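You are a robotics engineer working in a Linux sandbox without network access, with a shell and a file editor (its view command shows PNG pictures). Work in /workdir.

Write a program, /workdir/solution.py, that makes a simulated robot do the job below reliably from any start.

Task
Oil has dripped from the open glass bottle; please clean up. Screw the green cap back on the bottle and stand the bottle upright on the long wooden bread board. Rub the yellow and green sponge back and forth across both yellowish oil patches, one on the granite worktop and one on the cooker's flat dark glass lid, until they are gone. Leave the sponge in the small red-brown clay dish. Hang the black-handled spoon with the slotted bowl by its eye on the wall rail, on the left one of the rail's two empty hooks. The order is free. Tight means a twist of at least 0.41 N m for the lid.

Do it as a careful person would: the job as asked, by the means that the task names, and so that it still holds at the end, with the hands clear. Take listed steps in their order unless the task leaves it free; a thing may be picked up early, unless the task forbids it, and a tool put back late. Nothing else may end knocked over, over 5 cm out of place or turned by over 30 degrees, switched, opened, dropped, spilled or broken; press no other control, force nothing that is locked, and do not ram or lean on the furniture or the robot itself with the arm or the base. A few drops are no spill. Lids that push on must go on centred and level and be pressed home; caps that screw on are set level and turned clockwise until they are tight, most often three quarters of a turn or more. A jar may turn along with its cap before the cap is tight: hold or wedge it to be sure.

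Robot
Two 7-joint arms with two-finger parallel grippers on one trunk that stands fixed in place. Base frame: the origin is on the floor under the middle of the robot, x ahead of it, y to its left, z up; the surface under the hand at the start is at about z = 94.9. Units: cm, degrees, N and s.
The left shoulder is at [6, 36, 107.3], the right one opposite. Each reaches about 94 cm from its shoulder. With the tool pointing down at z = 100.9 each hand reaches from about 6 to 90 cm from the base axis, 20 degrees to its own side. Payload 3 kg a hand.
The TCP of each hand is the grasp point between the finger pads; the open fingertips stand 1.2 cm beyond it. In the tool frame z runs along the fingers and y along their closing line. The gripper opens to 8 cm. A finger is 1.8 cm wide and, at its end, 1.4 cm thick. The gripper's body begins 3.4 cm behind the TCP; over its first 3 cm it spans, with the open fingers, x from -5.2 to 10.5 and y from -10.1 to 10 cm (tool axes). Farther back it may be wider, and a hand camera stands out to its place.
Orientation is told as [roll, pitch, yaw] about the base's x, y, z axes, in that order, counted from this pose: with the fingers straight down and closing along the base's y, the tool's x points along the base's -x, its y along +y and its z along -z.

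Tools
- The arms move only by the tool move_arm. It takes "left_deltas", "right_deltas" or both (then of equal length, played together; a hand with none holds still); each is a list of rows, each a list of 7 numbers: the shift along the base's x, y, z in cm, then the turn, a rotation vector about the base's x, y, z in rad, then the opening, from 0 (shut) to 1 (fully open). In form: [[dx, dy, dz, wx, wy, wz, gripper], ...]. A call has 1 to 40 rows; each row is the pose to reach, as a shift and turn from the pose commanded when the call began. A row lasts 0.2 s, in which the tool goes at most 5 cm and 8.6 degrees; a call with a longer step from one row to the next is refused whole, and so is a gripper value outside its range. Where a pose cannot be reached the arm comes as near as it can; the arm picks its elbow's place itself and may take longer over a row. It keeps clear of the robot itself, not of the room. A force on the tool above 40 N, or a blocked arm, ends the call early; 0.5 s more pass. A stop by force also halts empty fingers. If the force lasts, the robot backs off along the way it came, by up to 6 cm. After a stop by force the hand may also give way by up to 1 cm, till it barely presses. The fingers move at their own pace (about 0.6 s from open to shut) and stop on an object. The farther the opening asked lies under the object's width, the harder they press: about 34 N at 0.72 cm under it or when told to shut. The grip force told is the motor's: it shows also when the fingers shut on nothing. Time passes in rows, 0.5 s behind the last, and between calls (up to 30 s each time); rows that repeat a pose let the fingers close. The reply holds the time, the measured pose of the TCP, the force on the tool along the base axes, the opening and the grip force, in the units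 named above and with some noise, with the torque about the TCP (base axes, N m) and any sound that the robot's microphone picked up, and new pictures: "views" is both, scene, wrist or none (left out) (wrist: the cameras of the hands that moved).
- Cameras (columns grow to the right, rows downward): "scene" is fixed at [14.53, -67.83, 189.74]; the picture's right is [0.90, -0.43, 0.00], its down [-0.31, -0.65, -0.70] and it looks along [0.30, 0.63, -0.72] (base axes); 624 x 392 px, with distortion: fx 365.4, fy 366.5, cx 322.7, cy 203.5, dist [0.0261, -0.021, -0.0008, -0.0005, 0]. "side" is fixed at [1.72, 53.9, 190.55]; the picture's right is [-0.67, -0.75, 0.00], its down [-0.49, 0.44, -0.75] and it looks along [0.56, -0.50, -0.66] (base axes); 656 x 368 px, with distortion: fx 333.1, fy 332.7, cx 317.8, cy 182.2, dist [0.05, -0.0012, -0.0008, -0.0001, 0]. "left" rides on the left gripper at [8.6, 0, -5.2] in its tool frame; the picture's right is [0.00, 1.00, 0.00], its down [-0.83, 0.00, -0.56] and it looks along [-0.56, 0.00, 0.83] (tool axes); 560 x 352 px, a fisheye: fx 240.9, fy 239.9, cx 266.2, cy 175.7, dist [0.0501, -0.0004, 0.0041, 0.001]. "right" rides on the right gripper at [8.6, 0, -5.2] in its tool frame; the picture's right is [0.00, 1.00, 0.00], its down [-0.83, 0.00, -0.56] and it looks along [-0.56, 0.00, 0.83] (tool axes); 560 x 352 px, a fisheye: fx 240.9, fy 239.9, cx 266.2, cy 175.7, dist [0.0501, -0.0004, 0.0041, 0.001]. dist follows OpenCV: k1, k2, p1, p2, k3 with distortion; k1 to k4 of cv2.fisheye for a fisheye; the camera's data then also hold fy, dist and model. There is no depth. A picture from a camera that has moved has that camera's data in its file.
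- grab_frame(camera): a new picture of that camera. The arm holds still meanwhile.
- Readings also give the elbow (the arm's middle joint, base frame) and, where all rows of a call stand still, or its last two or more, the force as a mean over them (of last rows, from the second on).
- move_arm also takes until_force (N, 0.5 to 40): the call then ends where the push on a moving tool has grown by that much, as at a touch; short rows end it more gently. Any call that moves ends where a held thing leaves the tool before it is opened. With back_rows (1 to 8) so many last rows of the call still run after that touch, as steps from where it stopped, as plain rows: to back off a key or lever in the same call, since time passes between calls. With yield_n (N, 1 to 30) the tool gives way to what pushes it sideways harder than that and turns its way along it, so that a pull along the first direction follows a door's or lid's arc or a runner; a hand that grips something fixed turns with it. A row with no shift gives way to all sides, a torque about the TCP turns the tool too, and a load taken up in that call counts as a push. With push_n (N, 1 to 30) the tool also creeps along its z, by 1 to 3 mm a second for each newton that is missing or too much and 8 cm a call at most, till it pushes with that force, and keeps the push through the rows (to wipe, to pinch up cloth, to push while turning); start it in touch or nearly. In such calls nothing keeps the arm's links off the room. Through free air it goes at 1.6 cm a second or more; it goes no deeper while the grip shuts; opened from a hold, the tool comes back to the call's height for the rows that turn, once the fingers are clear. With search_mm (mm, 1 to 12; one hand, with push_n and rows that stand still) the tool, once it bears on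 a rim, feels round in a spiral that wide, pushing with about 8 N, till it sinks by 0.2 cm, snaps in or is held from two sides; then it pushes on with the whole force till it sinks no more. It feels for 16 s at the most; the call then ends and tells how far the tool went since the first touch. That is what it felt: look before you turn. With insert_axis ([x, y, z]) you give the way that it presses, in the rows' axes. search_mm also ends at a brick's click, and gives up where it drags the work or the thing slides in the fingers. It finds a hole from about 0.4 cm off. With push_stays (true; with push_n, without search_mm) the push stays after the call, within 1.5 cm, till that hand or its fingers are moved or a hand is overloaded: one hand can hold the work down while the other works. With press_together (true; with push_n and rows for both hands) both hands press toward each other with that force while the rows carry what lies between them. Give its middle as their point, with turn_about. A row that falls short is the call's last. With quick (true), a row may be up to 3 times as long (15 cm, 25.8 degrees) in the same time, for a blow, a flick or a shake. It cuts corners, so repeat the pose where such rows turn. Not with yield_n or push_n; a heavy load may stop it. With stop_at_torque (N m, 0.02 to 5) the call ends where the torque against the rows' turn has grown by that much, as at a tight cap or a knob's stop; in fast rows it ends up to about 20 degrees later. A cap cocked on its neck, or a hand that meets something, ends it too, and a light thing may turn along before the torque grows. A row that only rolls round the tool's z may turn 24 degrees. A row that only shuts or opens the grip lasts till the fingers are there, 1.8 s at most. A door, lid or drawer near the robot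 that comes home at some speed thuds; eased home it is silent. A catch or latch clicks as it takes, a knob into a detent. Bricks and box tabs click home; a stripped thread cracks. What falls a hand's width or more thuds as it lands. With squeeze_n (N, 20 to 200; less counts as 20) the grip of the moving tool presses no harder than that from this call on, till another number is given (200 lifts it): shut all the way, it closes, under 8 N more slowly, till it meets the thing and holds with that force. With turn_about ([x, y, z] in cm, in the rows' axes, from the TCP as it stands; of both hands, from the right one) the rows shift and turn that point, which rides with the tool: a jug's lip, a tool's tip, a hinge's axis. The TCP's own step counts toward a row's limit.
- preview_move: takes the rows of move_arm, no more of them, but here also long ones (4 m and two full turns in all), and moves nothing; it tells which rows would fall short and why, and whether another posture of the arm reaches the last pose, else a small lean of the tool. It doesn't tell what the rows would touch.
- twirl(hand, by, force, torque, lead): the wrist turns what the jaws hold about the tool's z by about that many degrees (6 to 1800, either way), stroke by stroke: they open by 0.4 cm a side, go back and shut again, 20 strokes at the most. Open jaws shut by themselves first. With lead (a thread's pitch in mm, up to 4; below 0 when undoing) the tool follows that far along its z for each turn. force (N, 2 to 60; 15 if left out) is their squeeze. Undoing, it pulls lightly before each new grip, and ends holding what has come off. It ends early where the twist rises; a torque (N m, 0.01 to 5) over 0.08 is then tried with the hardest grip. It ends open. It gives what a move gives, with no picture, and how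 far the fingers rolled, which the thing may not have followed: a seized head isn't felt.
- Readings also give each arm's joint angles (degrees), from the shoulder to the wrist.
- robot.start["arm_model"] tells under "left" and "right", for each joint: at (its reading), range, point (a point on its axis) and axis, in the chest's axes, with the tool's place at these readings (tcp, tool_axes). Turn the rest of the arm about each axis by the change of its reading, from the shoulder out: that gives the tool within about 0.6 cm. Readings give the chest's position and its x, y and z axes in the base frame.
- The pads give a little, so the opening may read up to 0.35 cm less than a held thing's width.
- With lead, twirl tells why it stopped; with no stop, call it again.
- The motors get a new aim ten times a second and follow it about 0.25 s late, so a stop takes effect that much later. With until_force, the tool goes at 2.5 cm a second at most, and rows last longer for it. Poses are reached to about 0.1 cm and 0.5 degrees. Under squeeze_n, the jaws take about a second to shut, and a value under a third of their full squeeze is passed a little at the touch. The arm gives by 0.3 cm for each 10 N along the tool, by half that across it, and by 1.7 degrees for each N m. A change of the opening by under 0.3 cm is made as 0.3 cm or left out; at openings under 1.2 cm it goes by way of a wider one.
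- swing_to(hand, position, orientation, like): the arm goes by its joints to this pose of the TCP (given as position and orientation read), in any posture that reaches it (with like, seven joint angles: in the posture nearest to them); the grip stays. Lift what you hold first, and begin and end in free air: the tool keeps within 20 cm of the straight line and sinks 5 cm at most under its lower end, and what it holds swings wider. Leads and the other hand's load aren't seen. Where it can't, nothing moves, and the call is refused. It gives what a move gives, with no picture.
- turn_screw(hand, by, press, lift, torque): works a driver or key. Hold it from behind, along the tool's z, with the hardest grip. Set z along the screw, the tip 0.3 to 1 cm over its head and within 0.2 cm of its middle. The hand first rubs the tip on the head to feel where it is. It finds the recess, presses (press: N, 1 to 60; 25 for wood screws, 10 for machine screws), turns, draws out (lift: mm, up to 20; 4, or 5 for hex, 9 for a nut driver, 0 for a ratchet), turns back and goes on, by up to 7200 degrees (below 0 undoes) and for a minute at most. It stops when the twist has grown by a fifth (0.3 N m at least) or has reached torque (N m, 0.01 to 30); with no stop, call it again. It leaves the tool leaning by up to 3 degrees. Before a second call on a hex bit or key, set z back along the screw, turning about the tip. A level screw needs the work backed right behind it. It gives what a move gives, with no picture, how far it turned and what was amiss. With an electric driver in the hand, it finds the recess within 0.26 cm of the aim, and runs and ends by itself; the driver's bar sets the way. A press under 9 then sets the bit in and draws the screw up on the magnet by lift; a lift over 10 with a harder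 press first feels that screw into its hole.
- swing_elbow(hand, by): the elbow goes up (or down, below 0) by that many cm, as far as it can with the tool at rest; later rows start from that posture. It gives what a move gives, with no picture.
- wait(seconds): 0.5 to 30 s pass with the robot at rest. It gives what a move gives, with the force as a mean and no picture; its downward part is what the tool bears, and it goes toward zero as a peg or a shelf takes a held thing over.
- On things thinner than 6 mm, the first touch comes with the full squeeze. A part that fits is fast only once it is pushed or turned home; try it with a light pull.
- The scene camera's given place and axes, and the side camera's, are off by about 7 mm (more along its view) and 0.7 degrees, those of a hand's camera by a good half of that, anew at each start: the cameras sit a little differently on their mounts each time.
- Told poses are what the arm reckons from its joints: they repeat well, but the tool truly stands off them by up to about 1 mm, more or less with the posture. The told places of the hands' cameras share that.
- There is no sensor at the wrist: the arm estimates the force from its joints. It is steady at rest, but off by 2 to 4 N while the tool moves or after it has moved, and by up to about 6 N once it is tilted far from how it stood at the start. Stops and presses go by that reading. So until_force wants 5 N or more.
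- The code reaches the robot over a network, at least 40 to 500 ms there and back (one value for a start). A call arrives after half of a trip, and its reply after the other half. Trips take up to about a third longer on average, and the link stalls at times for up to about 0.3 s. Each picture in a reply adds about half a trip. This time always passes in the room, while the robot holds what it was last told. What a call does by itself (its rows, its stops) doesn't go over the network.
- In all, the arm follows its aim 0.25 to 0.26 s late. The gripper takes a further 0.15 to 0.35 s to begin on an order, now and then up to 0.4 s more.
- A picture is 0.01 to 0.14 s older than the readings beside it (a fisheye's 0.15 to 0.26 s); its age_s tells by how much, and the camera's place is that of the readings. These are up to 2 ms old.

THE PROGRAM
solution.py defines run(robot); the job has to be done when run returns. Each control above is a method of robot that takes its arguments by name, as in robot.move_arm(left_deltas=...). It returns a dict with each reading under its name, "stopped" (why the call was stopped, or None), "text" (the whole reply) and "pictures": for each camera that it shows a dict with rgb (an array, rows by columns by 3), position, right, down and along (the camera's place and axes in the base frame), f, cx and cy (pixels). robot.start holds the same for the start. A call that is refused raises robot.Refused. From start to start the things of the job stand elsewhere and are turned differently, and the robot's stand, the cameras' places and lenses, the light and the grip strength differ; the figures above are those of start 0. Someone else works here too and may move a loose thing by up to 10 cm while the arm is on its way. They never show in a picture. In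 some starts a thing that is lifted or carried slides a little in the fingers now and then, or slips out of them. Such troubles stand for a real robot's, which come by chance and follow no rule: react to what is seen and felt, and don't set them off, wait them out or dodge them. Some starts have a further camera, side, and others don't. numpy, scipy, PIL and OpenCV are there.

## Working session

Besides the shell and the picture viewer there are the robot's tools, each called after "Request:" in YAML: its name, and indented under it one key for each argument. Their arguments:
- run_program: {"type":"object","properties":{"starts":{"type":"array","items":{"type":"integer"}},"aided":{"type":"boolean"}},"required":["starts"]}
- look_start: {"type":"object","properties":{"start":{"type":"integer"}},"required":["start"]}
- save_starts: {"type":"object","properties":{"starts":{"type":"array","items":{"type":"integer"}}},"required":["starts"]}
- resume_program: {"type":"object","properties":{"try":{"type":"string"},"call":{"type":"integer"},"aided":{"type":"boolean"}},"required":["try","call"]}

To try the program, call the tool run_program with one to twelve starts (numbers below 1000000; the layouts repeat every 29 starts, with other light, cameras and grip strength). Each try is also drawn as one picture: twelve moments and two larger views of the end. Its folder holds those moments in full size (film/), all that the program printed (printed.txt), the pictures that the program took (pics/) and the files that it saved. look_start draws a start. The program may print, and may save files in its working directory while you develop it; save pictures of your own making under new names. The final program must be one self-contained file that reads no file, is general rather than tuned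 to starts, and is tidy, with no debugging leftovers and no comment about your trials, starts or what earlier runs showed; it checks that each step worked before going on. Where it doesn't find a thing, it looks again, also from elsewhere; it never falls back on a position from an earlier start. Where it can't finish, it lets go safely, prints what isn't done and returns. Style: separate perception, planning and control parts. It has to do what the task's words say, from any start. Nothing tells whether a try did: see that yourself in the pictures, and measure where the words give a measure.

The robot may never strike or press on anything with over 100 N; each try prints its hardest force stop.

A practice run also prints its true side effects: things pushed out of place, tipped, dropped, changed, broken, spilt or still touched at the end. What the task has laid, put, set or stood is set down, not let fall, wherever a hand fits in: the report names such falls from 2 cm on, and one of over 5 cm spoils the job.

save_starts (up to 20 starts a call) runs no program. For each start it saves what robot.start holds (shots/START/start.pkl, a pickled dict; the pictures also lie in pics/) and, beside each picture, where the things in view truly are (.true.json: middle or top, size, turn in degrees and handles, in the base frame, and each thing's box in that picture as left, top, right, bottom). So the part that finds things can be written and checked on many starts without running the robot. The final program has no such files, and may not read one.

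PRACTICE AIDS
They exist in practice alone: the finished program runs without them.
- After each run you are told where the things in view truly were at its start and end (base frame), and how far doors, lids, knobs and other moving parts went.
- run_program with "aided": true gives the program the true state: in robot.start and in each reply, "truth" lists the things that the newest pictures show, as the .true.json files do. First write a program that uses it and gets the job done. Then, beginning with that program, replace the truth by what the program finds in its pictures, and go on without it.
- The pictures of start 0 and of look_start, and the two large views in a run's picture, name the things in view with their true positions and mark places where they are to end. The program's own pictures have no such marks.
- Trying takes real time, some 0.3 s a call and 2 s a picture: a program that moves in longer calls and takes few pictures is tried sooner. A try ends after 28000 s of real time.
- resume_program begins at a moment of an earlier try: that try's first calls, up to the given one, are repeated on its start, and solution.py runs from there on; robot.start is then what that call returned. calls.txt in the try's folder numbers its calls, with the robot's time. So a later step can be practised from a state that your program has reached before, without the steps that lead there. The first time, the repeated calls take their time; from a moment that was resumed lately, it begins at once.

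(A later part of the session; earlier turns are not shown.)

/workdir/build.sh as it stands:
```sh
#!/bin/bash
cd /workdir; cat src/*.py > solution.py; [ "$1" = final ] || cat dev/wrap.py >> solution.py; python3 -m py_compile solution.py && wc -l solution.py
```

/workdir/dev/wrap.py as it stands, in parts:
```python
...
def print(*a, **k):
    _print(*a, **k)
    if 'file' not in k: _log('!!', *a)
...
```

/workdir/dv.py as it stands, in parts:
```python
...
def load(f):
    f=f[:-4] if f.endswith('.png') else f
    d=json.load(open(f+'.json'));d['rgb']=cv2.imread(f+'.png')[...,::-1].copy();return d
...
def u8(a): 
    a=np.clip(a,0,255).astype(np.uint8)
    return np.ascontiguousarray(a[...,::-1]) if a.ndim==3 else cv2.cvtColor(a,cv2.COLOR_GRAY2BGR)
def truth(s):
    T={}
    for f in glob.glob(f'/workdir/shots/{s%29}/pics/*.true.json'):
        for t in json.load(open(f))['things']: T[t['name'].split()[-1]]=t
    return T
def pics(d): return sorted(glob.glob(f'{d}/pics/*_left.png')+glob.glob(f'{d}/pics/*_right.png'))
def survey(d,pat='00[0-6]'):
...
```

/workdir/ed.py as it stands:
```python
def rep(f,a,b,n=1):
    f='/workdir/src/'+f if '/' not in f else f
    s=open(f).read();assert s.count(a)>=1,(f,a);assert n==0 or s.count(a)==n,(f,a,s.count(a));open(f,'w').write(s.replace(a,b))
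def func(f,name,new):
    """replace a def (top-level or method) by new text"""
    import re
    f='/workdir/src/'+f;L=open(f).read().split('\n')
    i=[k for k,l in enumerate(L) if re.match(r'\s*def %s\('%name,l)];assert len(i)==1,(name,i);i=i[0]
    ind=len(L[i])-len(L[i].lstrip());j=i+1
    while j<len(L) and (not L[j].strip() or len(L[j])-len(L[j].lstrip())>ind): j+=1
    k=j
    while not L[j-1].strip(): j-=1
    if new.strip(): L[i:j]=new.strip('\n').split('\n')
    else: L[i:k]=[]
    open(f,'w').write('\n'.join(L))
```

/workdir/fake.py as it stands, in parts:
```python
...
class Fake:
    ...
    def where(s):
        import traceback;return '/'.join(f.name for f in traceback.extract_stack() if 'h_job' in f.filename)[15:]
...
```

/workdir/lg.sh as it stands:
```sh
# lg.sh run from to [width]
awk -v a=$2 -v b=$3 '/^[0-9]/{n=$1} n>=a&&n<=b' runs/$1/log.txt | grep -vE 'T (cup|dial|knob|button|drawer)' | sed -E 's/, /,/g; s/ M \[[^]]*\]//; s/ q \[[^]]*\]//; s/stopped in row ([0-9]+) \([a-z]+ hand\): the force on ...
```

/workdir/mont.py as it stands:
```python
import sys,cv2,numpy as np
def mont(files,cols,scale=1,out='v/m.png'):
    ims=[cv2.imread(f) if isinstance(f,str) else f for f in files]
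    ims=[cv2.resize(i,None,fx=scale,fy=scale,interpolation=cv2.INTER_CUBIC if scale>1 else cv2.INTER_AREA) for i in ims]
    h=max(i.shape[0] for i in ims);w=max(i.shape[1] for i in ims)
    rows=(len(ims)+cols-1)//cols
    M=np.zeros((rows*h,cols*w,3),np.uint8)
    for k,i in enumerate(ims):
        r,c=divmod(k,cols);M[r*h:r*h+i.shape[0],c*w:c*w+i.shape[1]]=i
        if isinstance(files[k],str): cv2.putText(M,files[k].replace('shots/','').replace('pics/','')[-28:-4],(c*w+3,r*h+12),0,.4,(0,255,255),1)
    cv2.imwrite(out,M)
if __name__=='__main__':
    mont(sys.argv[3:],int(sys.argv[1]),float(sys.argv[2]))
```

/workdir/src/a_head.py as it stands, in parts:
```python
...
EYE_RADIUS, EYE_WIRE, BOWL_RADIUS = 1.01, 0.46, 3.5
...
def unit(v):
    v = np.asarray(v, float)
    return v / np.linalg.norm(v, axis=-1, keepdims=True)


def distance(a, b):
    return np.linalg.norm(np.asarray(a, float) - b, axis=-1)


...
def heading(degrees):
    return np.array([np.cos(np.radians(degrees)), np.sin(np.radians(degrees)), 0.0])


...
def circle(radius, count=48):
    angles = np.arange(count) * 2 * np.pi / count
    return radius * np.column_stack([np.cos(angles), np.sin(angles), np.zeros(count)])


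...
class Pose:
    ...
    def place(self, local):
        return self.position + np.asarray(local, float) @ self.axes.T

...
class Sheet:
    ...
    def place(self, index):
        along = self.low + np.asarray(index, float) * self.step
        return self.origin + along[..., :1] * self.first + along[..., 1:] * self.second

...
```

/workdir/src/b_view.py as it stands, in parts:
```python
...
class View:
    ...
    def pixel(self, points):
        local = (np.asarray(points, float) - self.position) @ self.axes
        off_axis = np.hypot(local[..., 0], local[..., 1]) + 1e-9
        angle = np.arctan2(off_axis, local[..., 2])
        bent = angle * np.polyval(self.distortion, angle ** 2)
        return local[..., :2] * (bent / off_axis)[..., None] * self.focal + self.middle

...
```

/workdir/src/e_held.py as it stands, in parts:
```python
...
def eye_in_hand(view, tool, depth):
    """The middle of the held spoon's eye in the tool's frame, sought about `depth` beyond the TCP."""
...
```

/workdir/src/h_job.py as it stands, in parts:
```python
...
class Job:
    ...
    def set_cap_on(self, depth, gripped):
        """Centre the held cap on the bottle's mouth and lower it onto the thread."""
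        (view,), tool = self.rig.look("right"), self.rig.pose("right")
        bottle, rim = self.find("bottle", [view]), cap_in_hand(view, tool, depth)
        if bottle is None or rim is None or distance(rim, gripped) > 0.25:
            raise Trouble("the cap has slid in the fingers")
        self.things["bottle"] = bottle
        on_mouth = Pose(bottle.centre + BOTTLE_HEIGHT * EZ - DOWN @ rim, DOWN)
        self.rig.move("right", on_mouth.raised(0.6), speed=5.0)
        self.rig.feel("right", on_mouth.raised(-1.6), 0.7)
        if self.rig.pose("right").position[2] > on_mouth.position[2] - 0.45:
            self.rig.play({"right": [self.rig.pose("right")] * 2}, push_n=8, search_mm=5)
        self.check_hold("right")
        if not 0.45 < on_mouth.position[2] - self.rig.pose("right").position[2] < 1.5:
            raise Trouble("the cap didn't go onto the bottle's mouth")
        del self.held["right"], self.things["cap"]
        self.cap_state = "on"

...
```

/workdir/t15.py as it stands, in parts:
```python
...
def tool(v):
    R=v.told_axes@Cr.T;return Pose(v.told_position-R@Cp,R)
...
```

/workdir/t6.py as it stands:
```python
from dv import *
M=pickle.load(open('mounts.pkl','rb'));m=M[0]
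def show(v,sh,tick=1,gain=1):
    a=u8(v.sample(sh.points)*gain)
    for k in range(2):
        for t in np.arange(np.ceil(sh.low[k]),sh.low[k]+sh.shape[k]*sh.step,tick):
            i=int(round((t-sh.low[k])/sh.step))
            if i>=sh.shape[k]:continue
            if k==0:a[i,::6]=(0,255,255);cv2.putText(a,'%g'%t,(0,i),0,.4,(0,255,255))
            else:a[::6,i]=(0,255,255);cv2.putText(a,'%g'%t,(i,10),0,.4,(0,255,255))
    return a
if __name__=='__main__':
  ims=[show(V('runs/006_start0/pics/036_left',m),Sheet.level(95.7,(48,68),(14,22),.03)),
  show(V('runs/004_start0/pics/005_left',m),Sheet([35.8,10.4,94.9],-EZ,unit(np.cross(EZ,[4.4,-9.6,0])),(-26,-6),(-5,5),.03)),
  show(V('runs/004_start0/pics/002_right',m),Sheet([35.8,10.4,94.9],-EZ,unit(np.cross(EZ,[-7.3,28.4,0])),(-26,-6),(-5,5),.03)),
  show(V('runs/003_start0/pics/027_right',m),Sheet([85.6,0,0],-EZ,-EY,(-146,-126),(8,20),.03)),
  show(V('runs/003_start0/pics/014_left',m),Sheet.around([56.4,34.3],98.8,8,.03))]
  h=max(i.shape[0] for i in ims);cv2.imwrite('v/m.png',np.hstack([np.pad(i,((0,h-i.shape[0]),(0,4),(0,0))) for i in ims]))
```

```bash
cd /workdir && python3 - <<'EOF'
from ed import *
rep('h_job.py','distance(rim, gripped) > 0.25','distance(rim, gripped) > 0.35')
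EOF
./build.sh; python3 fake.py x 3 5 19 | cut -c1-600
```

```text
1621 solution.py
3  [] t370 calls 133 margin 12 bottle [-0. 10.] 3.4 left bottle/bottle_held | 3.3 left _round [] 2s
5  [] t339 calls 121 margin 24 bottle [-0. 12.] 3.7 left bottle/bottle_held | 6.0 right bottle/set_cap_on [] 2s
19  [] t329 calls 120 margin 23 bottle [ -4. -18.] 3.4 left bottle/bottle_held | 3.7 left _round [] 2s
```

Request:
run_program:
  starts: [32,48,64,1005]
  aided: true

```text
start 32: the program ran to its end; ended at 408 s after 156 calls; force stops 0; side effects: none; picture: runs/008_start32/film.png
truly, at the start (base frame, cm): screw-top oil bottle middle [35.6, 7.1, 107.3], turned -29.0 degrees; long bread board middle [65.0, -3.5, 95.7], turned -89.0 degrees; sponge middle [29.0, -21.7, 96.5]; small clay dish middle [37.6, 48.5, 96.8], turned 28.0 degrees; slotted spoon middle [61.6, 23.2, 95.7], turned -90.0 degrees; tool rail hook 6 top [79.8, -8.0, 137.1], turned -90.0 degrees
truly, at the end (base frame, cm): screw-top oil bottle middle [64.9, 6.2, 108.9], turned -58.0 degrees; long bread board middle [65.0, -3.5, 95.7], turned -89.0 degrees; sponge middle [37.7, 49.1, 97.3]; small clay dish middle [37.7, 48.9, 96.8], turned 29.0 degrees; slotted spoon middle [80.0, -7.8, 120.7], turned 101.0 degrees; tool rail hook 6 top [79.8, -8.0, 137.1], turned -90.0 degrees; coffee cup middle [64.2, 58.6, 119.6], turned 71.0 degrees; serving spoon middle [80.0, -19.5, 119.6], turned -90.0 degrees; coffee cup middle [66.5, 64.8, 117.2], turned -58.0 degrees; coffee cup middle [70.9, 58.4, 117.5], turned -164.0 degrees; coffee cup middle [64.2, 61.9, 105.1], turned 7.0 degrees; lid middle [64.9, 6.2, 120.9], turned -8.0 degrees; microwave time dial middle [57.1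, 76.2, 111.9], turned to -0.0 degrees (shut 0.0, open 330.0); coffee cup middle [68.2, 57.5, 104.9], turned 137.0 degrees
truly, parts that move: microwave time dial turns from 0 (shut) to 330 (open) degrees: -0 at the start, -0 to -0 on the way, -0 at the end; oven dial turns from 0 (shut) to 240 (open) degrees: 0 at the start, 0 to 0 on the way, 0 at the end; cooker glass lid turns from 0 (shut) to 90 (open) degrees: -0 at the start, -0 to -0 on the way, -0 at the end; front left burner knob turns from 0 (shut) to 180 (open) degrees: 0 at the start, 0 to 0 on the way, 0 at the end; back left burner knob turns from 0 (shut) to 180 (open) degrees: 0 at the start, 0 to 0 on the way, 0 at the end; middle burner knob turns from 0 (shut) to 180 (open) degrees: 0 at the start, 0 to 0 on the way, 0 at the end; microwave door turns from 0 (shut) to 92 (open) degrees: 0 at the start, 0 to 0 on the way, 0 at the end; microwave stop button slides from 0 (shut) to 3 (open) mm: -0 at the start, -0 to -0 on the way, -0 at the end
Trouble: the left arm didn't get where it was sent: stopped in row 8 (left hand): the arm was blocked; the commanded pose is now the measured one.
The job is done.

start 48: the program ran to its end; ended at 361 s after 122 calls; force stops 0; side effects: none; picture: runs/008_start48/film.png
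truly, at the start (base frame, cm): screw-top oil bottle middle [36.3, 16.0, 107.3], turned -125.0 degrees; long bread board middle [70.0, 1.5, 95.7], turned -89.0 degrees; sponge middle [40.6, -12.0, 96.5]; small clay dish middle [51.7, 45.1, 96.8], turned -153.0 degrees; slotted spoon middle [66.6, 28.2, 95.7], turned -90.0 degrees; tool rail hook 6 top [84.8, -3.0, 137.1], turned -90.0 degrees
truly, at the end (base frame, cm): screw-top oil bottle middle [65.6, -16.1, 108.9], turned -178.0 degrees; long bread board middle [70.0, 1.5, 95.7], turned -89.0 degrees; sponge middle [51.7, 45.2, 97.3]; small clay dish middle [51.7, 45.1, 96.8], turned -153.0 degrees; slotted spoon middle [85.2, -2.9, 120.7], turned 101.0 degrees; tool rail hook 6 top [84.8, -3.0, 137.1], turned -90.0 degrees; cooker glass lid middle [49.1, -67.5, 94.0], turned to -0.0 degrees (shut 0.0, open 90.0); bottle opener middle [85.1, 18.7, 126.5], turned -90.0 degrees; sauce spoon middle [85.1, 25.5, 124.6], turned -90.0 degrees; potato masher middle [85.1, 12.5, 122.6], turned -90.0 degrees; lid middle [65.6, -16.1, 120.9], turned -29.0 degrees; tea strainer middle [85.0, 4.5, 127.1], turned -90.0 degrees; balloon whisk middle [85.0, 31.3, 120.7], turned -86.0 degrees
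truly, parts that move: oven dial turns from 0 (shut) to 240 (open) degrees: 0 at the start, 0 to 0 on the way, 0 at the end; cooker glass lid turns from 0 (shut) to 90 (open) degrees: -0 at the start, -0 to -0 on the way, -0 at the end; front left burner knob turns from 0 (shut) to 180 (open) degrees: 0 at the start, 0 to 0 on the way, 0 at the end; microwave start button slides from 0 (shut) to 3 (open) mm: -0 at the start, -0 to -0 on the way, -0 at the end; microwave stop button slides from 0 (shut) to 3 (open) mm: -0 at the start, -0 to -0 on the way, -0 at the end; microwave time dial turns from 0 (shut) to 330 (open) degrees: -0 at the start, -0 to -0 on the way, -0 at the end
The job is done.

start 64: the program ran to its end; ended at 333 s after 123 calls; force stops 0; side effects: none; picture: runs/008_start64/film.png
truly, at the start (base frame, cm): screw-top oil bottle middle [40.8, 3.3, 107.3], turned 138.0 degrees; long bread board middle [65.0, -8.5, 95.7], turned -89.0 degrees; sponge middle [41.1, -23.0, 96.5]; small clay dish middle [42.2, 35.7, 96.8], turned 8.0 degrees; slotted spoon middle [61.6, 18.2, 95.7], turned -90.0 degrees; tool rail hook 6 top [79.8, -13.0, 137.1], turned -90.0 degrees
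truly, at the end (base frame, cm): screw-top oil bottle middle [64.9, 3.3, 108.9], turned 104.0 degrees; long bread board middle [65.0, -8.5, 95.7], turned -89.0 degrees; sponge middle [42.2, 35.7, 97.3]; small clay dish middle [42.2, 35.7, 96.8], turned 8.0 degrees; slotted spoon middle [80.0, -12.9, 120.7], turned 100.0 degrees; tool rail hook 6 top [79.8, -13.0, 137.1], turned -90.0 degrees; coffee cup middle [64.2, 53.6, 119.6], turned 71.0 degrees; coffee cup middle [66.5, 59.8, 117.2], turned -58.0 degrees; microwave time dial middle [57.1, 71.2, 111.9], turned to -0.0 degrees (shut 0.0, open 330.0); coffee cup middle [70.9, 53.4, 117.5], turned -164.0 degrees; coffee cup middle [64.2, 56.9, 105.1], turned 7.0 degrees; serving spoon middle [80.0, -24.5, 119.6], turned -90.0 degrees; microwave stop button middle [55.2, 72.6, 105.4], slid to -0.0 (shut 0.0, open 0.3); coffee cup middle [68.2, 52.5, 104.9], turned 137.0 degrees; microwave start button middle [59.2, 70.2, 105.4], slid to -0.0 (shut 0.0, open 0.3); mug tree middle [68.0, 56.0, 113.5], turned -65.0 degrees
truly, parts that move: microwave stop button slides from 0 (shut) to 3 (open) mm: -0 at the start, -0 to -0 on the way, -0 at the end; microwave start button slides from 0 (shut) to 3 (open) mm: -0 at the start, -0 to -0 on the way, -0 at the end; cooker glass lid turns from 0 (shut) to 90 (open) degrees: -0 at the start, -0 to -0 on the way, -0 at the end; microwave time dial turns from 0 (shut) to 330 (open) degrees: -0 at the start, -0 to -0 on the way, -0 at the end
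The job is done.

start 1005: the program ran to its end; ended at 388 s after 142 calls; force stops 0; side effects: none; picture: runs/008_start1005/film.png
truly, at the start (base frame, cm): screw-top oil bottle middle [36.3, 16.0, 107.3], turned -125.0 degrees; long bread board middle [70.0, 1.5, 95.7], turned -89.0 degrees; sponge middle [40.6, -12.0, 96.5]; small clay dish middle [51.7, 45.1, 96.8], turned -153.0 degrees; slotted spoon middle [66.6, 28.2, 95.7], turned -90.0 degrees; tool rail hook 6 top [84.8, -3.0, 137.1], turned -90.0 degrees
truly, at the end (base frame, cm): screw-top oil bottle middle [65.7, -16.0, 108.9], turned -170.0 degrees; long bread board middle [70.0, 1.5, 95.7], turned -89.0 degrees; sponge middle [51.7, 45.2, 97.4]; small clay dish middle [51.7, 45.1, 96.8], turned -153.0 degrees; slotted spoon middle [85.0, -3.2, 120.7], turned 101.0 degrees; tool rail hook 6 top [84.8, -3.0, 137.1], turned -90.0 degrees; cooker glass lid middle [49.1, -67.5, 94.0], turned to -0.0 degrees (shut 0.0, open 90.0); bottle opener middle [85.1, 18.7, 126.5], turned -90.0 degrees; sauce spoon middle [85.1, 25.5, 124.6], turned -90.0 degrees; potato masher middle [85.1, 12.5, 122.6], turned -90.0 degrees; lid middle [65.7, -16.0, 120.9], turned -24.0 degrees; tea strainer middle [85.0, 4.5, 127.1], turned -90.0 degrees; balloon whisk middle [85.3, 31.6, 120.8], turned -82.0 degrees
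truly, parts that move: cooker glass lid turns from 0 (shut) to 90 (open) degrees: -0 at the start, -0 to -0 on the way, -0 at the end; top green drawer slides from 0 (shut) to 390 (open) mm: 0 at the start, 0 to 0 on the way, 0 at the end; oven dial turns from 0 (shut) to 240 (open) degrees: 0 at the start, 0 to 0 on the way, 0 at the end; front left burner knob turns from 0 (shut) to 180 (open) degrees: 0 at the start, 0 to 0 on the way, 0 at the end; back left burner knob turns from 0 (shut) to 180 (open) degrees: 0 at the start, 0 to 0 on the way, 0 at the end; middle burner knob turns from 0 (shut) to 180 (open) degrees: 0 at the start, 0 to 0 on the way, 0 at the end; microwave start button slides from 0 (shut) to 3 (open) mm: -0 at the start, -0 to -0 on the way, -0 at the end; microwave stop button slides from 0 (shut) to 3 (open) mm: -0 at the start, -0 to -0 on the way, -0 at the end
Trouble: the right arm didn't get where it was sent: stopped in row 5 (right hand): the held thing left the tool; the commanded pose is now the measured one.
The job is done.
```

```bash
cd /workdir; grep -B12 -A8 'Trouble' runs/008_start32/log.txt | cut -c1-230 | sed -E 's/  +/ /g; s/ M \[[^]]*\]//'; echo; grep -B9 -A22 'Trouble' runs/008_start1005/log.txt | cut -c1-200 | sed -E 's/  +/ /g; s/ M \[[^]]*\]//; s/ q \[[^]]*\]//'
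```

```text
112 t317.9 stow_sponge/put_down/move L [37.61, 49.09, 99.47] [0.0, -0.2, 0.4] F [0.5, -0.7, 1.1] w 2.33 16.8 q [ 7 -36 -31 161 -22 53 -5] 
 T sponge [37.7 49.1 98.1] tilt None yaw None
113 t320.3 stow_sponge/put_down/feel L [37.63, 49.03, 98.42] [0.0, -0.2, -0.1] F [-0.3, -0.2, 1.9] w 2.35 18.1 q [ 7 -34 -32 161 -22 51 -6] stopped in row 9 (left hand): the force on the tool changed by as
 T sponge [37.7 49. 97.4] tilt None yaw None
114 t322.3 stow_sponge/put_down/grip L [37.55, 49.06, 98.25] [0.0, -0.2, -0.1] F [0.1, -0.1, -0.8] w 7.44 0.0 q [ 7 -34 -32 162 -22 50 -6] 
 T dish [37.7 48.9 96.8] tilt 0 yaw 29.0
115 t324.4 stow_sponge/put_down/move L [37.61, 48.98, 108.18] [-0.3, 0.3, -0.2] F [-0.1, -0.2, -2.4] w 7.44 0.1 q [ 7 -42 -26 152 -18 69 -6] 
116 t325.2 stow_sponge/look_again/look L [37.61, 48.98, 108.15] [-0.3, 0.3, -0.2] F [0.1, -0.1, -2.5] w 7.44 0.1 q [ 7 -42 -26 152 -18 69 -6] 
 = find_sponge (([37.68, 49.15, 97.2 ]), -3.2) [ 0.04 -0.02 0.36 0.73] 0.1s
 = plan_sponge_place (([37.59, 49.06, 97.2 ]), 0.0) 0.0s
 = plan_hanger right 0.0s
117 t327.4 hang_spoon/fetch/take/hover_over/park/go/move L [37.42, 48.9, 124.93] [-0.3, 0.3, -0.2] F [1.4, 0.0, -0.6] w 7.44 0.0 q [ 9 -42 -20 127 -13 93 -8] stopped in row 8 (left hand): the arm was block
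!! Trouble: the left arm didn't get where it was sent: stopped in row 8 (left hand): the arm was blocked; the commanded pose is now the measured one.
118 t328.3 let_go/go/move L [37.3, 48.84, 124.96] [-0.3, 0.5, -0.2] F [0.8, 0.6, 0.2] w 7.44 0.1 q [ 9 -42 -20 127 -13 93 -8] stopped in row 2 (left hand): the arm was blocked (hand on something outside); 
119 t329.6 let_go/go/move R [37.99, -57.03, 127.04] [-0.2, -0.1, -0.1] F [1.2, -1.2, -2.3] w 3.98 0.0 q [-18 -31 -10 119 -6 91 -28] 
120 t332.3 survey/move_both L [40.04, 20.04, 126.93] [-0.2, 0.1, 0.0] F [-0.5, 1.0, 0.1] w 7.44 0.1 q [ 16 -32 6 120 4 91 22] 
120 t332.3 survey/move_both R [40.01, -19.93, 126.95] [0.0, 0.1, 0.2] F [1.1, -0.8, -1.2] w 3.98 0.0 q [ -8 -35 23 120 13 93 12] 
121 t334.1 survey/views_from/move_both L [48.0, 17.96, 127.1] [0.5, 29.8, 0.0] F [-0.8, -0.1, 0.0] w 7.44 0.1 q [ 15 3 4 83 10 122 22] 
121 t334.1 survey/views_from/move_both R [48.01, -18.05, 127.06] [0.0, 29.9, -0.2] F [-0.7, -0.7, -1.2] w 3.98 0.0 q [ -9 3 28 84 10 122 23] 
122 t334.9 survey/views_from/look L [48.06, 17.98, 127.02] [0.5, 29.9, 0.0] F [0.0, 0.4, 0.2] w 7.44 0.1 q [ 15 3 4 83 10 122 22] 
122 t334.9 survey/views_from/look R [48.0, -18.04, 127.05] [0.0, 30.0, -0.1] F [-0.2, -0.8, -1.0] w 3.98 0.1 q [ -9 3 28 84 10 122 23] 

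17 t39.2 cap_bottle/stand_bottle_on_board/fetch/take/hover_over/park/go/move L [34.07, 43.04, 127.06] [0.0, 0.3, 0.1] F [-0.1, 0.0, -1.0] w 8.01 0.1 q [ -7 -46 -4 129 -3 97 -10
18 t42.5 cap_bottle/stand_bottle_on_board/fetch/take/hover_over/go/move R [36.16, 15.97, 124.99] [0.2, 0.0, 45.2] F [1.0, 0.2, 0.7] w 8.01 0.0 
19 t43.4 cap_bottle/stand_bottle_on_board/fetch/take/hover_over/look_again/look R [36.18, 15.96, 124.97] [0.3, 0.0, 45.2] F [1.2, 0.2, 0.8] w 8.01 0.1 
 = find_bottle (([36.44, 15.99, 94.9 ]), 0.0) (0.15726906061172485, 1) 0.1s
20 t45.0 cap_bottle/stand_bottle_on_board/fetch/take/move R [36.46, 15.91, 121.02] [-0.4, -0.3, 45.2] F [-0.8, 0.5, 0.5] w 8.01 0.1 
21 t47.1 cap_bottle/stand_bottle_on_board/fetch/take/feel R [36.41, 16.01, 117.97] [0.2, 0.2, 44.7] F [0.6, 0.2, 1.2] w 8.01 0.1 
22 t49.0 cap_bottle/stand_bottle_on_board/fetch/take/grip R [36.44, 16.01, 117.98] [0.2, 0.1, 44.6] F [1.0, -0.8, 0.6] w 2.67 42.7 
 = plan_capping_place (([ 67.11, -14.18, 96.5 ]), 0.0) 0.0s
23 t50.5 cap_bottle/stand_bottle_on_board/carry_onto/carry/move R [37.84, 14.69, 120.99] [0.3, 0.0, 42.9] F [-0.5, -0.3, 1.1] w 0.0 33.1 stopped in row 5 
!! Trouble: the right arm didn't get where it was sent: stopped in row 5 (right hand): the held thing left the tool; the commanded pose is now the measured one.
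24 t51.4 let_go/go/move L [33.99, 42.99, 126.97] [0.1, 0.3, 0.1] F [1.2, 0.8, -0.8] w 8.01 0.1 
25 t52.9 let_go/grip R [37.8, 14.71, 120.99] [0.2, 0.0, 42.9] F [-0.2, -1.0, 0.0] w 4.5 0.1 
26 t57.9 let_go/go/move R [38.03, -57.03, 126.98] [0.0, 0.2, 0.2] F [-1.1, 0.2, 0.9] w 4.5 0.1 
 T lid [ 49.1 -67.5 94. ] tilt None yaw None
27 t60.8 survey/move_both L [39.98, 20.02, 127.02] [-0.1, -0.2, 0.1] F [0.8, 0.3, -0.6] w 8.01 0.0 
27 t60.8 survey/move_both R [40.03, -19.97, 127.02] [-0.1, 0.0, -0.1] F [-0.1, -0.6, 1.2] w 4.5 0.0 
28 t62.7 survey/views_from/move_both L [48.07, 17.97, 126.97] [-0.2, 30.0, -0.3] F [0.4, 1.4, 1.1] w 8.01 0.0 
28 t62.7 survey/views_from/move_both R [47.9, -18.04, 127.03] [0.0, 29.5, 0.1] F [-0.5, 1.7, 0.9] w 4.5 0.1 
29 t63.5 survey/views_from/look L [48.09, 18.02, 126.95] [-0.2, 30.1, -0.3] F [0.6, 1.5, 1.3] w 8.01 0.0 
29 t63.5 survey/views_from/look R [47.98, -18.06, 126.98] [0.0, 29.6, 0.0] F [0.9, 2.5, 0.6] w 4.5 0.0 
30 t66.8 survey/views_from/move_both L [44.97, 23.98, 126.98] [0.2, 14.7, -74.9] F [1.7, 1.0, -0.1] w 8.01 0.1 
30 t66.8 survey/views_from/move_both R [45.05, -24.01, 127.05] [0.2, 15.2, 74.8] F [-0.9, 0.8, 2.8] w 4.5 0.1 
31 t67.7 survey/views_from/look L [44.96, 23.97, 126.99] [0.1, 14.7, -74.9] F [1.5, 0.8, -0.1] w 8.01 0.0 
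31 t67.7 survey/views_from/look R [45.0, -24.0, 127.06] [0.2, 15.2, 74.8] F [0.1, 0.5, 2.3] w 4.5 0.0 
32 t71.0 survey/views_from/move_both L [39.99, 19.96, 127.08] [-0.2, 0.1, 0.1] F [0.0, 1.1, 0.1] w 8.01 0.0 
32 t71.0 survey/views_from/move_both R [40.0, -20.0, 127.01] [-0.2, 0.1, 0.1] F [-1.4, 0.8, -1.0] w 4.5 0.0 
33 t71.8 survey/views_from/look L [40.0, 19.99, 127.07] [-0.2, 0.1, 0.0] F [0.0, 1.5, 0.1] w 8.01 0.0 
33 t71.8 survey/views_from/look R [40.02, -19.99, 127.01] [-0.2, 0.1, 0.1] F [-1.5, 0.7, -1.1] w 4.5 0.1 
34 t75.1 survey/views_from/move_both L [48.05, 18.02, 126.95] [0.4, 24.9, 75.1] F [-1.0, 2.1, 0.6] w 8.01 0.1 
34 t75.1 survey/views_from/move_both R [47.93, -17.97, 126.96] [0.1, 25.0, -75.1] F [-0.1, 0.2, -1.4] w 4.5 0.1 
35 t75.9 survey/views_from/look L [48.03, 18.02, 126.94] [0.4, 24.9, 75.0] F [-0.9, 2.1, 0.6] w 8.01 0.2 
35 t75.9 survey/views_from/look R [47.93, -17.98, 126.93] [0.1, 25.0, -75.0] F [0.2, 0.0, -1.0] w 4.5 0.1 
```

View /workdir/runs/008_start32/film.png

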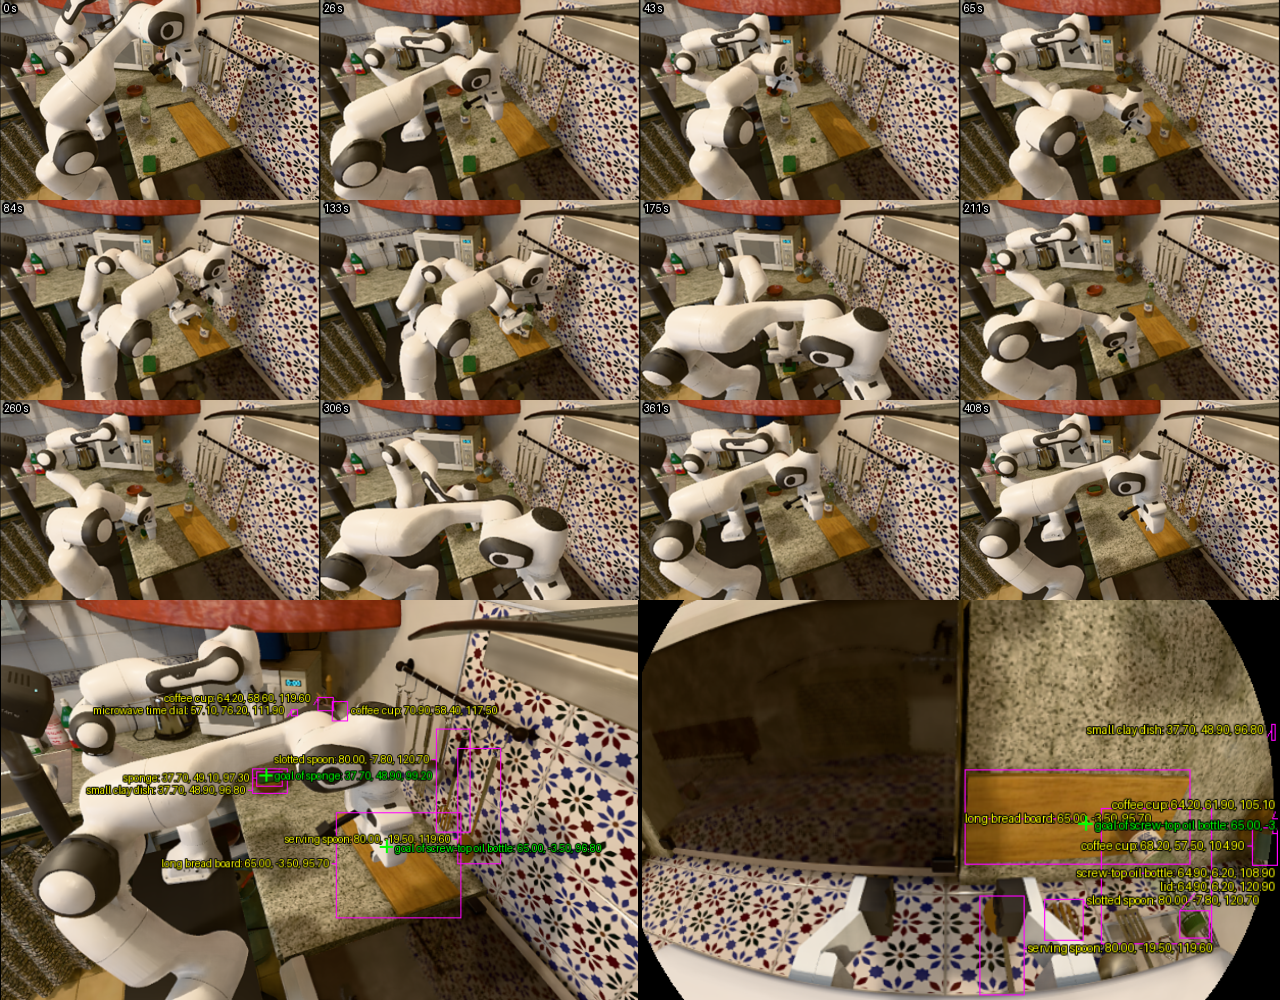

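```bash
cd /workdir && cat > t23.py <<'EOF'
from dv import *
# lower front edge of the red cabinet from the scene cameras
R=[]
for n in range(29):
    st=pickle.load(open(f'shots/{n}/start.pkl','rb'));p=st['pictures']['scene'];im=p['rgb'].astype(float);T=truth(n);o=np.array(T['6']['top'])-[84.8,-13,137.1]
    m=(im[...,0]>1.9*im[...,1])&(im[...,0]>60);m[70:]=0;lab,k=ndimage.label(ndimage.binary_opening(m,np.ones((3,9))))
    if not k: continue
    m=lab==1+np.argmax(np.bincount(lab.ravel())[1:]);cols=np.where(m.any(0))[0]
    if len(cols)<120: continue
    cols=cols[25:-25:6];px=np.array([[c,np.where(m[:,c])[0].max()+.5] for c in cols],float)
    K=np.array([[p['f'],0,p['cx']],[0,p.get('fy',p['f']),p['cy']],[0,0,1]]);u=cv2.undistortPoints(px[:,None],K,np.array(p['dist']))[:,0]
    r=unit(np.c_[u,np.ones(len(u))]@np.array([p['right'],p['down'],p['along']]))
    R+=[np.r_[np.array(p['position'])-o,x] for x in r]
R=np.array(R);print(len(R))
def res(v):
    P=R[:,:3]+R[:,3:]*((v[0]-R[:,2])/R[:,5])[:,None];return (P@heading(v[1])-v[2])*R[:,5]/ (R[:,3:]@heading(v[1]))
s=optimize.least_squares(res,[155,65,64],loss='cauchy',f_scale=1);print(s.x,np.median(abs(s.fun)))
for z in (150,153,155,157):
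    s=optimize.least_squares(lambda v:res([z,*v]),[65,64],loss='cauchy');print(z,s.x,s.cost)
print([(n,np.round(pickle.load(open(f'shots/{n}/start.pkl','rb'))['left_position']).astype(int).tolist()) for n in range(29)])
print(np.array([truth(n)['bottle']['centre'][:2] for n in range(29)]).round().astype(int).tolist())
EOF
python3 t23.py; for d in runs/008*; do echo $d; grep -E 'set_cap_on|tighten|T lid|cap_in|oil_left|eye_in|T bottle' $d/log.txt | grep -v '94\. ' | sed -E 's/ F \[.*q \[[^]]*\]//; s/cap_bottle\///; s/  +/ /g; s/stopped in row.*changed.*/TOUCH/; s/the twist.*for//' | cut -c1-110 | tail -n +4 | tr '\n' '|' | sed 's/, /,/g; s/set_cap_on//g'; echo; done
```

```text
16
[178.07  76.95 -74.02] 8.083442468321385e-15
150 [77.26 73.88] 0.228773013424554
153 [77.24 58.07] 0.18369663227840335
155 [77.23 47.52] 0.15618279314502098
157 [77.22 36.98] 0.13075992554572058
[(0, [33, 7, 144]), (1, [33, 4, 144]), (2, [32, 11, 144]), (3, [32, 12, 144]), (4, [32, 11, 147]), (5, [32, 10, 144]), (6, [33, 8, 144]), (7, [39, 14, 144]), (8, [38, 16, 144]), (9, [33, 4, 147]), (10, [33, 8, 144]), (11, [32, 9, 144]), (12, [32, 11, 144]), (13, [32, 10, 144]), (14, [30, 14, 148]), (15, [37, 18, 144]), (16, [32, 10, 144]), (17, [38, 16, 144]), (18, [38, 15, 144]), (19, [31, 14, 148]), (20, [33, 8, 144]), (21, [38, 16, 144]), (22, [37, 18, 144]), (23, [30, 16, 149]), (24, [39, 14, 144]), (25, [32, 10, 144]), (26, [38, 14, 144]), (27, [32, 11, 144]), (28, [32, 10, 144])]
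[[36, 10], [45, -24], [46, 10], [36, 7], [39, 8], [52, 8], [41, 3], [53, 6], [35, 11], [44, -22], [38, 3], [35, 5], [34, 10], [34, 12], [49, 10], [34, 14], [38, 10], [51, 18], [48, 5], [36, 16], [34, 6], [48, 10], [48, 6], [52, 8], [38, 9], [36, -12], [32, 8], [40, 17], [47, 5]]
runs/008_start1005
 T bottle [ 67. -14.1 110.3] tilt 0 yaw -169.0| T bottle [ 67. -14.1 108.9] tilt 0 yaw -169.0| = cap_in_hand [-0.05 -0.01 1.59] 0.0s| T lid [ 67.1 -14.2 124.6] tilt 0 yaw -120.0|65 t141.8 /look R [67.1,-14.25,125.29] [0.0,-0.1,0.1] | = cap_in_hand [-0.07 0.01 1.59] 0.0s|66 t143.5 /move R [67.25,-14.17,123.54] [0.0,-0.1,0.1] | T lid [ 67.2 -14.1 122.8] tilt 0 yaw -120.0|67 t147.4 /feel R [67.17,-14.17,121.93] [0.1,0.0,-0.4] TOUCH| T bottle [ 67.2 -14.1 108.9] tilt 0 yaw -169.0| T lid [ 67.2 -14.1 121.2] tilt 0 yaw -120.0|68 t183.8 tighten_cap R [67.2,-14.28,121.71] [0.1,0.5,77.6]  260.0| T lid [ 67.2 -14.1 120.9] tilt 0 yaw -22.0| T bottle [ 65.6 -16. 109.9] tilt 0 yaw -170.0| T lid [ 65.6 -16. 121.8] tilt 0 yaw -24.0| T bottle [ 65.7 -16. 108.9] tilt 0 yaw -170.0| T lid [ 65.8 -16. 120.9] tilt 0 yaw -24.0| = oil_left 0.2063041 0.1s| = oil_left 0.263829 0.1s| = eye_in_hand [ 6.59 -0.07 -0.27] (0.3519452564372956,(1.1600000000000004)) 0.1s|
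runs/008_start32
 T bottle [ 63.6 -17.2 108.9] tilt 0 yaw -74.0| = cap_in_hand [-0. 0.03 1.64] 0.0s| T lid [ 63.7 -17.3 124.5] tilt 0 yaw -120.0| T bottle [ 63.8 -17.3 108.9] tilt 0 yaw -74.0|45 t91.8 /look R [63.78,-17.29,125.27] [-0.1,0.1,0.2] | = cap_in_hand [0.01 0.11 1.64] 0.0s|46 t93.4 /move R [64.04,-17.28,123.58] [-0.1,0.2,-0.3] | T lid [ 63.9 -17.3 122.8] tilt 0 yaw -120.0|47 t97.2 /feel R [63.96,-17.24,121.93] [0.1,-0.1,0.2] TOUCH| T lid [ 63.9 -17.2 121.2] tilt 0 yaw -120.0|48 t133.0 tighten_cap R [63.9,-17.3,121.69] [0.0,0.0,75.9]  264.0| T lid [ 63.9 -17.3 120.9] tilt 0 yaw -24.0| T bottle [ 65. 6.2 109.9] tilt 0 yaw -58.0| T lid [ 65. 6.2 121.9] tilt 0 yaw -8.0| T bottle [ 65. 6.2 108.9] tilt 0 yaw -58.0| T lid [ 65. 6.2 120.9] tilt 0 yaw -8.0| = oil_left 0.17594548 0.1s| = oil_left 0.117691204 0.1s| = eye_in_hand [ 6.88 -0.05 0.53] (0.46936077486308697,(1.0200000000000002)) 0.2s|
runs/008_start48
 T bottle [ 66.9 -14.1 108.9] tilt 0 yaw -170.0| = cap_in_hand [-0.1 0.01 1.56] 0.0s| T lid [ 67.1 -13.9 124.6] tilt 0 yaw -120.0| T bottle [ 67.2 -14. 108.9] tilt 0 yaw -170.0|45 t105.6 /look R [67.18,-14.0,125.33] [-0.2,0.0,0.2] | = cap_in_hand [-0.08 0.03 1.56] 0.0s|46 t107.5 /move R [67.39,-14.0,123.44] [0.4,-0.2,0.2] | T lid [ 67.3 -14. 122.7] tilt 0 yaw -120.0|47 t111.6 /feel R [67.28,-14.0,121.88] [-0.2,0.0,-0.3] TOUCH| T lid [ 67.2 -14. 121.2] tilt 0 yaw -120.0|48 t147.0 tighten_cap R [67.14,-14.03,121.66] [0.2,0.5,75.6]  269.0| T bottle [ 67.2 -13.9 108.9] tilt 0 yaw -176.0| T lid [ 67.2 -13.9 120.9] tilt 0 yaw -27.0| T bottle [ 65.6 -16.1 109.9] tilt 0 yaw -178.0| T lid [ 65.6 -16. 121.9] tilt 0 yaw -29.0| T bottle [ 65.6 -16. 108.9] tilt 0 yaw -178.0| T lid [ 65.6 -16. 120.9] tilt 0 yaw -29.0| = oil_left 0.2376862 0.1s| = oil_left 0.17639083 0.1s| = eye_in_hand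 [5.71 0.05 0.04] (0.38803132491092374,(1.1000000000000003)) 0.1s|
runs/008_start64
 T bottle [ 65.1 -22.1 110.4] tilt 0 yaw 93.0| T bottle [ 65.1 -22. 108.9] tilt 0 yaw 93.0| = cap_in_hand [-0.02 0.01 1.63] 0.0s| T lid [ 65.3 -22. 124.5] tilt 0 yaw -105.0| T bottle [ 65.3 -22. 108.9] tilt 0 yaw 93.0|45 t89.6 /look R [65.36,-21.92,125.28] [0.0,0.0,-0.1] | = cap_in_hand [-0.04 0.01 1.63] 0.0s|46 t91.1 /move R [65.53,-21.95,123.57] [0.0,0.0,-0.1] | T lid [ 65.4 -22. 122.8] tilt 0 yaw -105.0|47 t95.0 /feel R [65.55,-21.95,121.97] [0.1,0.1,-0.1] TOUCH| T lid [ 65.4 -22. 121.2] tilt 0 yaw -105.0|48 t130.5 tighten_cap R [65.38,-21.96,121.73] [0.1,0.3,81.9]  264.0| T bottle [ 65.3 -21.9 108.9] tilt 0 yaw 88.0| T lid [ 65.3 -21.9 120.9] tilt 0 yaw -14.0| T bottle [ 64.8 3.3 109.9] tilt 0 yaw 103.0| T lid [ 64.8 3.3 121.8] tilt 0 yaw 1.0| T bottle [ 64.8 3.3 108.9] tilt 0 yaw 103.0| T lid [ 64.8 3.3 120.9] tilt 0 yaw 2.0| = oil_left 0.16730285 0.1s| = oil_left 0.1158075 0.1s| = eye_in_hand [6.4 0.12 0.52] (0.3684326494406388,(1.0200000000000002)) 0.2s|
```

```bash
cd /workdir && for d in runs/00[78]*; do grep -m1 'bottle_held/grip' $d/log.txt | sed -E 's/.* w ([0-9.]+ [0-9.]+).*/\1/' | tr '\n' ';'; done; echo; for s in 1005 48; do n=$(grep -m1 'hang_spoon.*look_again' runs/008_start$s/log.txt | cut -d' ' -f1); bash lg.sh 008_start$s $n 999 120; done; cat > t24.py <<'EOF'
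import dv
from dv import *
from t15 import tool
ims=[]
for d in sys.argv[1:]:
    vs,mk=survey(d)
    for f in pics(d)[10:]:
        v=mk(f);t=tool(v)
        if t.axes[0,2]>.95 and t.position[0]>truth(int(d.split('start')[1]))['6']['top'][0]-7:
            e=eye_in_hand(v,t,.6);im=u8(v.rgb)
            if e is not None:
                for r in (EYE_RADIUS-.23,EYE_RADIUS+.23): cv2.polylines(im,[v.pixel(t.place(e+circle(r/np.cos(np.pi/8),8))).round().astype(int)],True,(0,0,255))
            print(f,e,dv.DBG);ims.append(im[0:300,170:370])
mont(ims,7,1.0)
EOF
python3 t24.py runs/008* runs/007*
```

```text
6.52 34.0;6.5 33.6;6.5 34.1;6.53 34.2;6.48 43.3;6.53 44.6;6.48 27.0;6.45 34.1;
126 t348.0 fetch/take/hover_over/look_again/look L [57.37,28.22,102.3] [0.1,-0.2,0.1] F [-0.8,1.6,-0.2] w 4.02 0.1 
 = find_spoon (([58.36,28.25,95.7]),0.2) 0.1s
127 t349.6 fetch/take/move L [57.58,28.27,99.36] [0.1,-0.2,0.1] F [0.8,-0.5,-1.2] w 4.02 0.0 
128 t351.7 fetch/take/feel L [57.53,28.21,96.28] [-0.2,0.2,0.1] F [0.1,0.6,0.6] w 4.02 0.1 
129 t353.4 fetch/take/grip L [57.53,28.22,96.28] [-0.2,0.1,0.6] F [0.3,0.6,0.1] w 1.47 42.8 
130 t356.8 go/move L [48.31,19.09,128.33] [-0.1,0.2,-0.3] F [1.3,1.2,-1.3] w 1.5 42.7 
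 T spoon [57.3 18.9 127.7] tilt 89 yaw -91.0
131 t362.7 move L [70.22,3.6,131.36] [88.3,84.6,-86.8] F [0.6,3.3,-0.8] w 1.47 43.4 
 T spoon [71.5 2.8 122.2] tilt 6 yaw 109.0
132 t364.8 move L [79.36,-3.05,131.37] [58.9,90.0,-121.3] F [-0.2,3.0,-2.0] w 1.47 43.0 
 T spoon [80.6 -3.1 122.1] tilt 4 yaw 104.0
133 t365.6 thread_eye/look L [79.34,-3.06,131.38] [67.0,90.0,-113.2] F [0.2,3.0,-1.8] w 1.47 42.8 
 = eye_in_hand [6.59 -0.07 -0.27] (0.3519452564372956,(1.1600000000000004)) 0.1s
134 t367.3 thread_eye/move L [81.26,-3.1,131.47] [1.9,82.6,-178.3] F [0.8,2.4,-1.3] w 1.47 42.3 
 T spoon [81.3 -3.1 122.1] tilt 4 yaw 104.0
135 t369.4 thread_eye/feel L [83.03,-3.13,131.59] [-0.5,83.0,179.9] F [0.5,2.2,-0.5] w 1.47 43.0 
 T spoon [83.1 -3.1 122.2] tilt 3 yaw 105.0
136 t371.3 thread_eye/feel L [84.56,-3.04,130.86] [0.0,82.6,-180.0] F [0.5,1.3,-0.5] w 1.47 43.2 
 T spoon [84.6 -3. 121.5] tilt 4 yaw 104.0
137 t374.0 thread_eye/feel L [84.53,-3.08,130.18] [-0.7,82.9,179.3] F [0.4,1.9,1.0] w 1.47 43.1 TOUCH10
 T spoon [84.7 -3. 120.8] tilt 3 yaw 104.0
138 t375.4 grip L [84.64,-3.03,130.18] [1.2,82.4,-178.8] F [0.2,1.5,0.1] w 3.99 0.1 
 T spoon [84.9 -3.4 120.7] tilt 1 yaw 102.0
139 t378.8 move L [73.29,-2.92,131.35] [-91.6,89.8,88.4] F [0.3,2.0,-0.4] w 3.99 0.0 
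 T spoon [85. -3.2 120.7] tilt 1 yaw 101.0
140 t379.7 look L [73.29,-2.94,131.35] [-82.7,89.8,97.2] F [0.1,1.3,-0.6] w 3.99 0.1 
 = spoon_hangs True 0.0s
141 t386.4 move L [49.18,18.32,128.62] [5.2,0.3,-5.1] F [2.0,1.0,0.0] w 3.99 0.1 
142 t387.5 move L [48.31,18.98,128.38] [-0.2,0.0,0.2] F [1.1,-1.0,0.1] w 3.99 0.1 
!! The job is done.
106 t319.0 fetch/take/hover_over/look_again/look L [57.3,28.2,102.24] [0.3,0.1,0.6] F [2.6,-1.3,1.1] w 3.98 0.0 
 = find_spoon (([57.78,28.23,95.7]),-0.2) 0.1s
107 t320.9 fetch/take/move L [56.98,28.29,99.33] [-0.1,0.1,-0.3] F [-0.2,-0.7,2.1] w 3.98 0.0 
108 t323.1 fetch/take/feel L [56.95,28.24,96.33] [-0.1,0.1,-0.3] F [-0.3,-1.2,2.2] w 3.98 0.1 
109 t324.9 fetch/take/grip L [56.97,28.23,96.32] [-0.1,0.1,-0.3] F [-0.3,-1.6,2.6] w 1.52 26.9 
110 t328.5 go/move L [48.23,18.98,128.27] [0.1,0.0,-0.2] F [0.3,1.4,-1.9] w 1.5 26.7 
 T spoon [57.8 18.9 127.5] tilt 89 yaw -90.0
111 t334.6 move L [70.06,3.64,131.34] [89.4,84.3,-85.4] F [-1.3,1.8,-2.4] w 1.52 26.7 
 T spoon [71. 2.6 121.1] tilt 6 yaw 109.0
112 t336.8 move L [79.11,-2.99,131.36] [90.8,89.9,-89.3] F [-1.5,1.2,-4.0] w 1.52 27.4 
 T spoon [80. -3.1 121.1] tilt 2 yaw 104.0
113 t337.8 thread_eye/look L [79.12,-2.97,131.34] [82.2,89.9,-97.9] F [-1.1,1.0,-3.6] w 1.52 27.3 
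 = eye_in_hand [5.71 0.05 0.04] (0.38803132491092374,(1.1000000000000003)) 0.1s
114 t339.9 thread_eye/move L [81.13,-3.02,132.35] [3.9,84.4,-176.0] F [-0.9,2.2,-4.4] w 1.52 27.0 
 T spoon [81. -3.2 122.] tilt 4 yaw 104.0
115 t341.9 thread_eye/feel L [82.86,-2.93,132.45] [-0.8,84.3,179.2] F [-0.2,0.5,-4.0] w 1.52 27.1 
 T spoon [82.7 -3. 122.1] tilt 4 yaw 104.0
116 t343.9 thread_eye/feel L [84.47,-2.93,131.68] [-0.9,84.3,179.2] F [0.8,0.4,-2.6] w 1.52 26.8 
 T spoon [84.3 -3. 121.3] tilt 4 yaw 104.0
117 t346.7 thread_eye/feel L [84.46,-2.93,131.13] [0.0,83.9,-180.0] F [-0.5,-0.8,-0.8] w 1.52 26.8 TOUCH10
 T spoon [84.3 -3. 120.8] tilt 4 yaw 104.0
118 t348.3 grip L [84.46,-2.92,131.12] [-0.5,83.9,179.6] F [0.1,0.1,-1.7] w 4.0 0.0 
 T spoon [84.9 -3.2 120.7] tilt 1 yaw 101.0
119 t351.5 move L [73.18,-3.01,131.28] [-82.1,89.8,98.0] F [0.7,1.3,-2.1] w 4.0 0.1 
 T spoon [85.2 -2.9 120.7] tilt 1 yaw 101.0
120 t352.6 look L [73.18,-3.0,131.32] [-77.7,89.8,102.4] F [1.3,0.5,-2.2] w 4.0 0.2 
 = spoon_hangs True 0.0s
121 t359.6 move L [49.13,18.24,128.54] [5.4,0.0,-4.9] F [3.1,1.4,1.3] w 4.0 0.1 
122 t360.8 move L [48.21,19.03,128.28] [0.3,-0.1,0.4] F [2.6,-0.5,-0.2] w 4.0 0.1 
!! The job is done.
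runs/008_start1005/pics/165_left.png [ 6.59 -0.03 -0.15] (0.3500447762115433, np.float64(1.1400000000000003))
runs/008_start32/pics/179_right.png [6.88 0.03 0.6 ] (0.47651534386255867, np.float64(1.0000000000000002))
runs/008_start48/pics/144_left.png [5.72 0.09 0.02] (0.38935838366805525, np.float64(1.1000000000000003))
runs/008_start64/pics/143_right.png [6.4  0.11 0.48] (0.3651024066008465, np.float64(1.0200000000000002))
runs/007_start1/pics/317_right.png [6.32 0.08 0.27] (0.3934983971917201, np.float64(1.0600000000000003))
runs/007_start17/pics/486_left.png [6.32 0.04 0.48] (0.45364620324777044, np.float64(1.0200000000000002))
runs/007_start5/pics/468_right.png [6.39 0.05 0.5 ] (0.42880437903528146, np.float64(1.0200000000000002))
```

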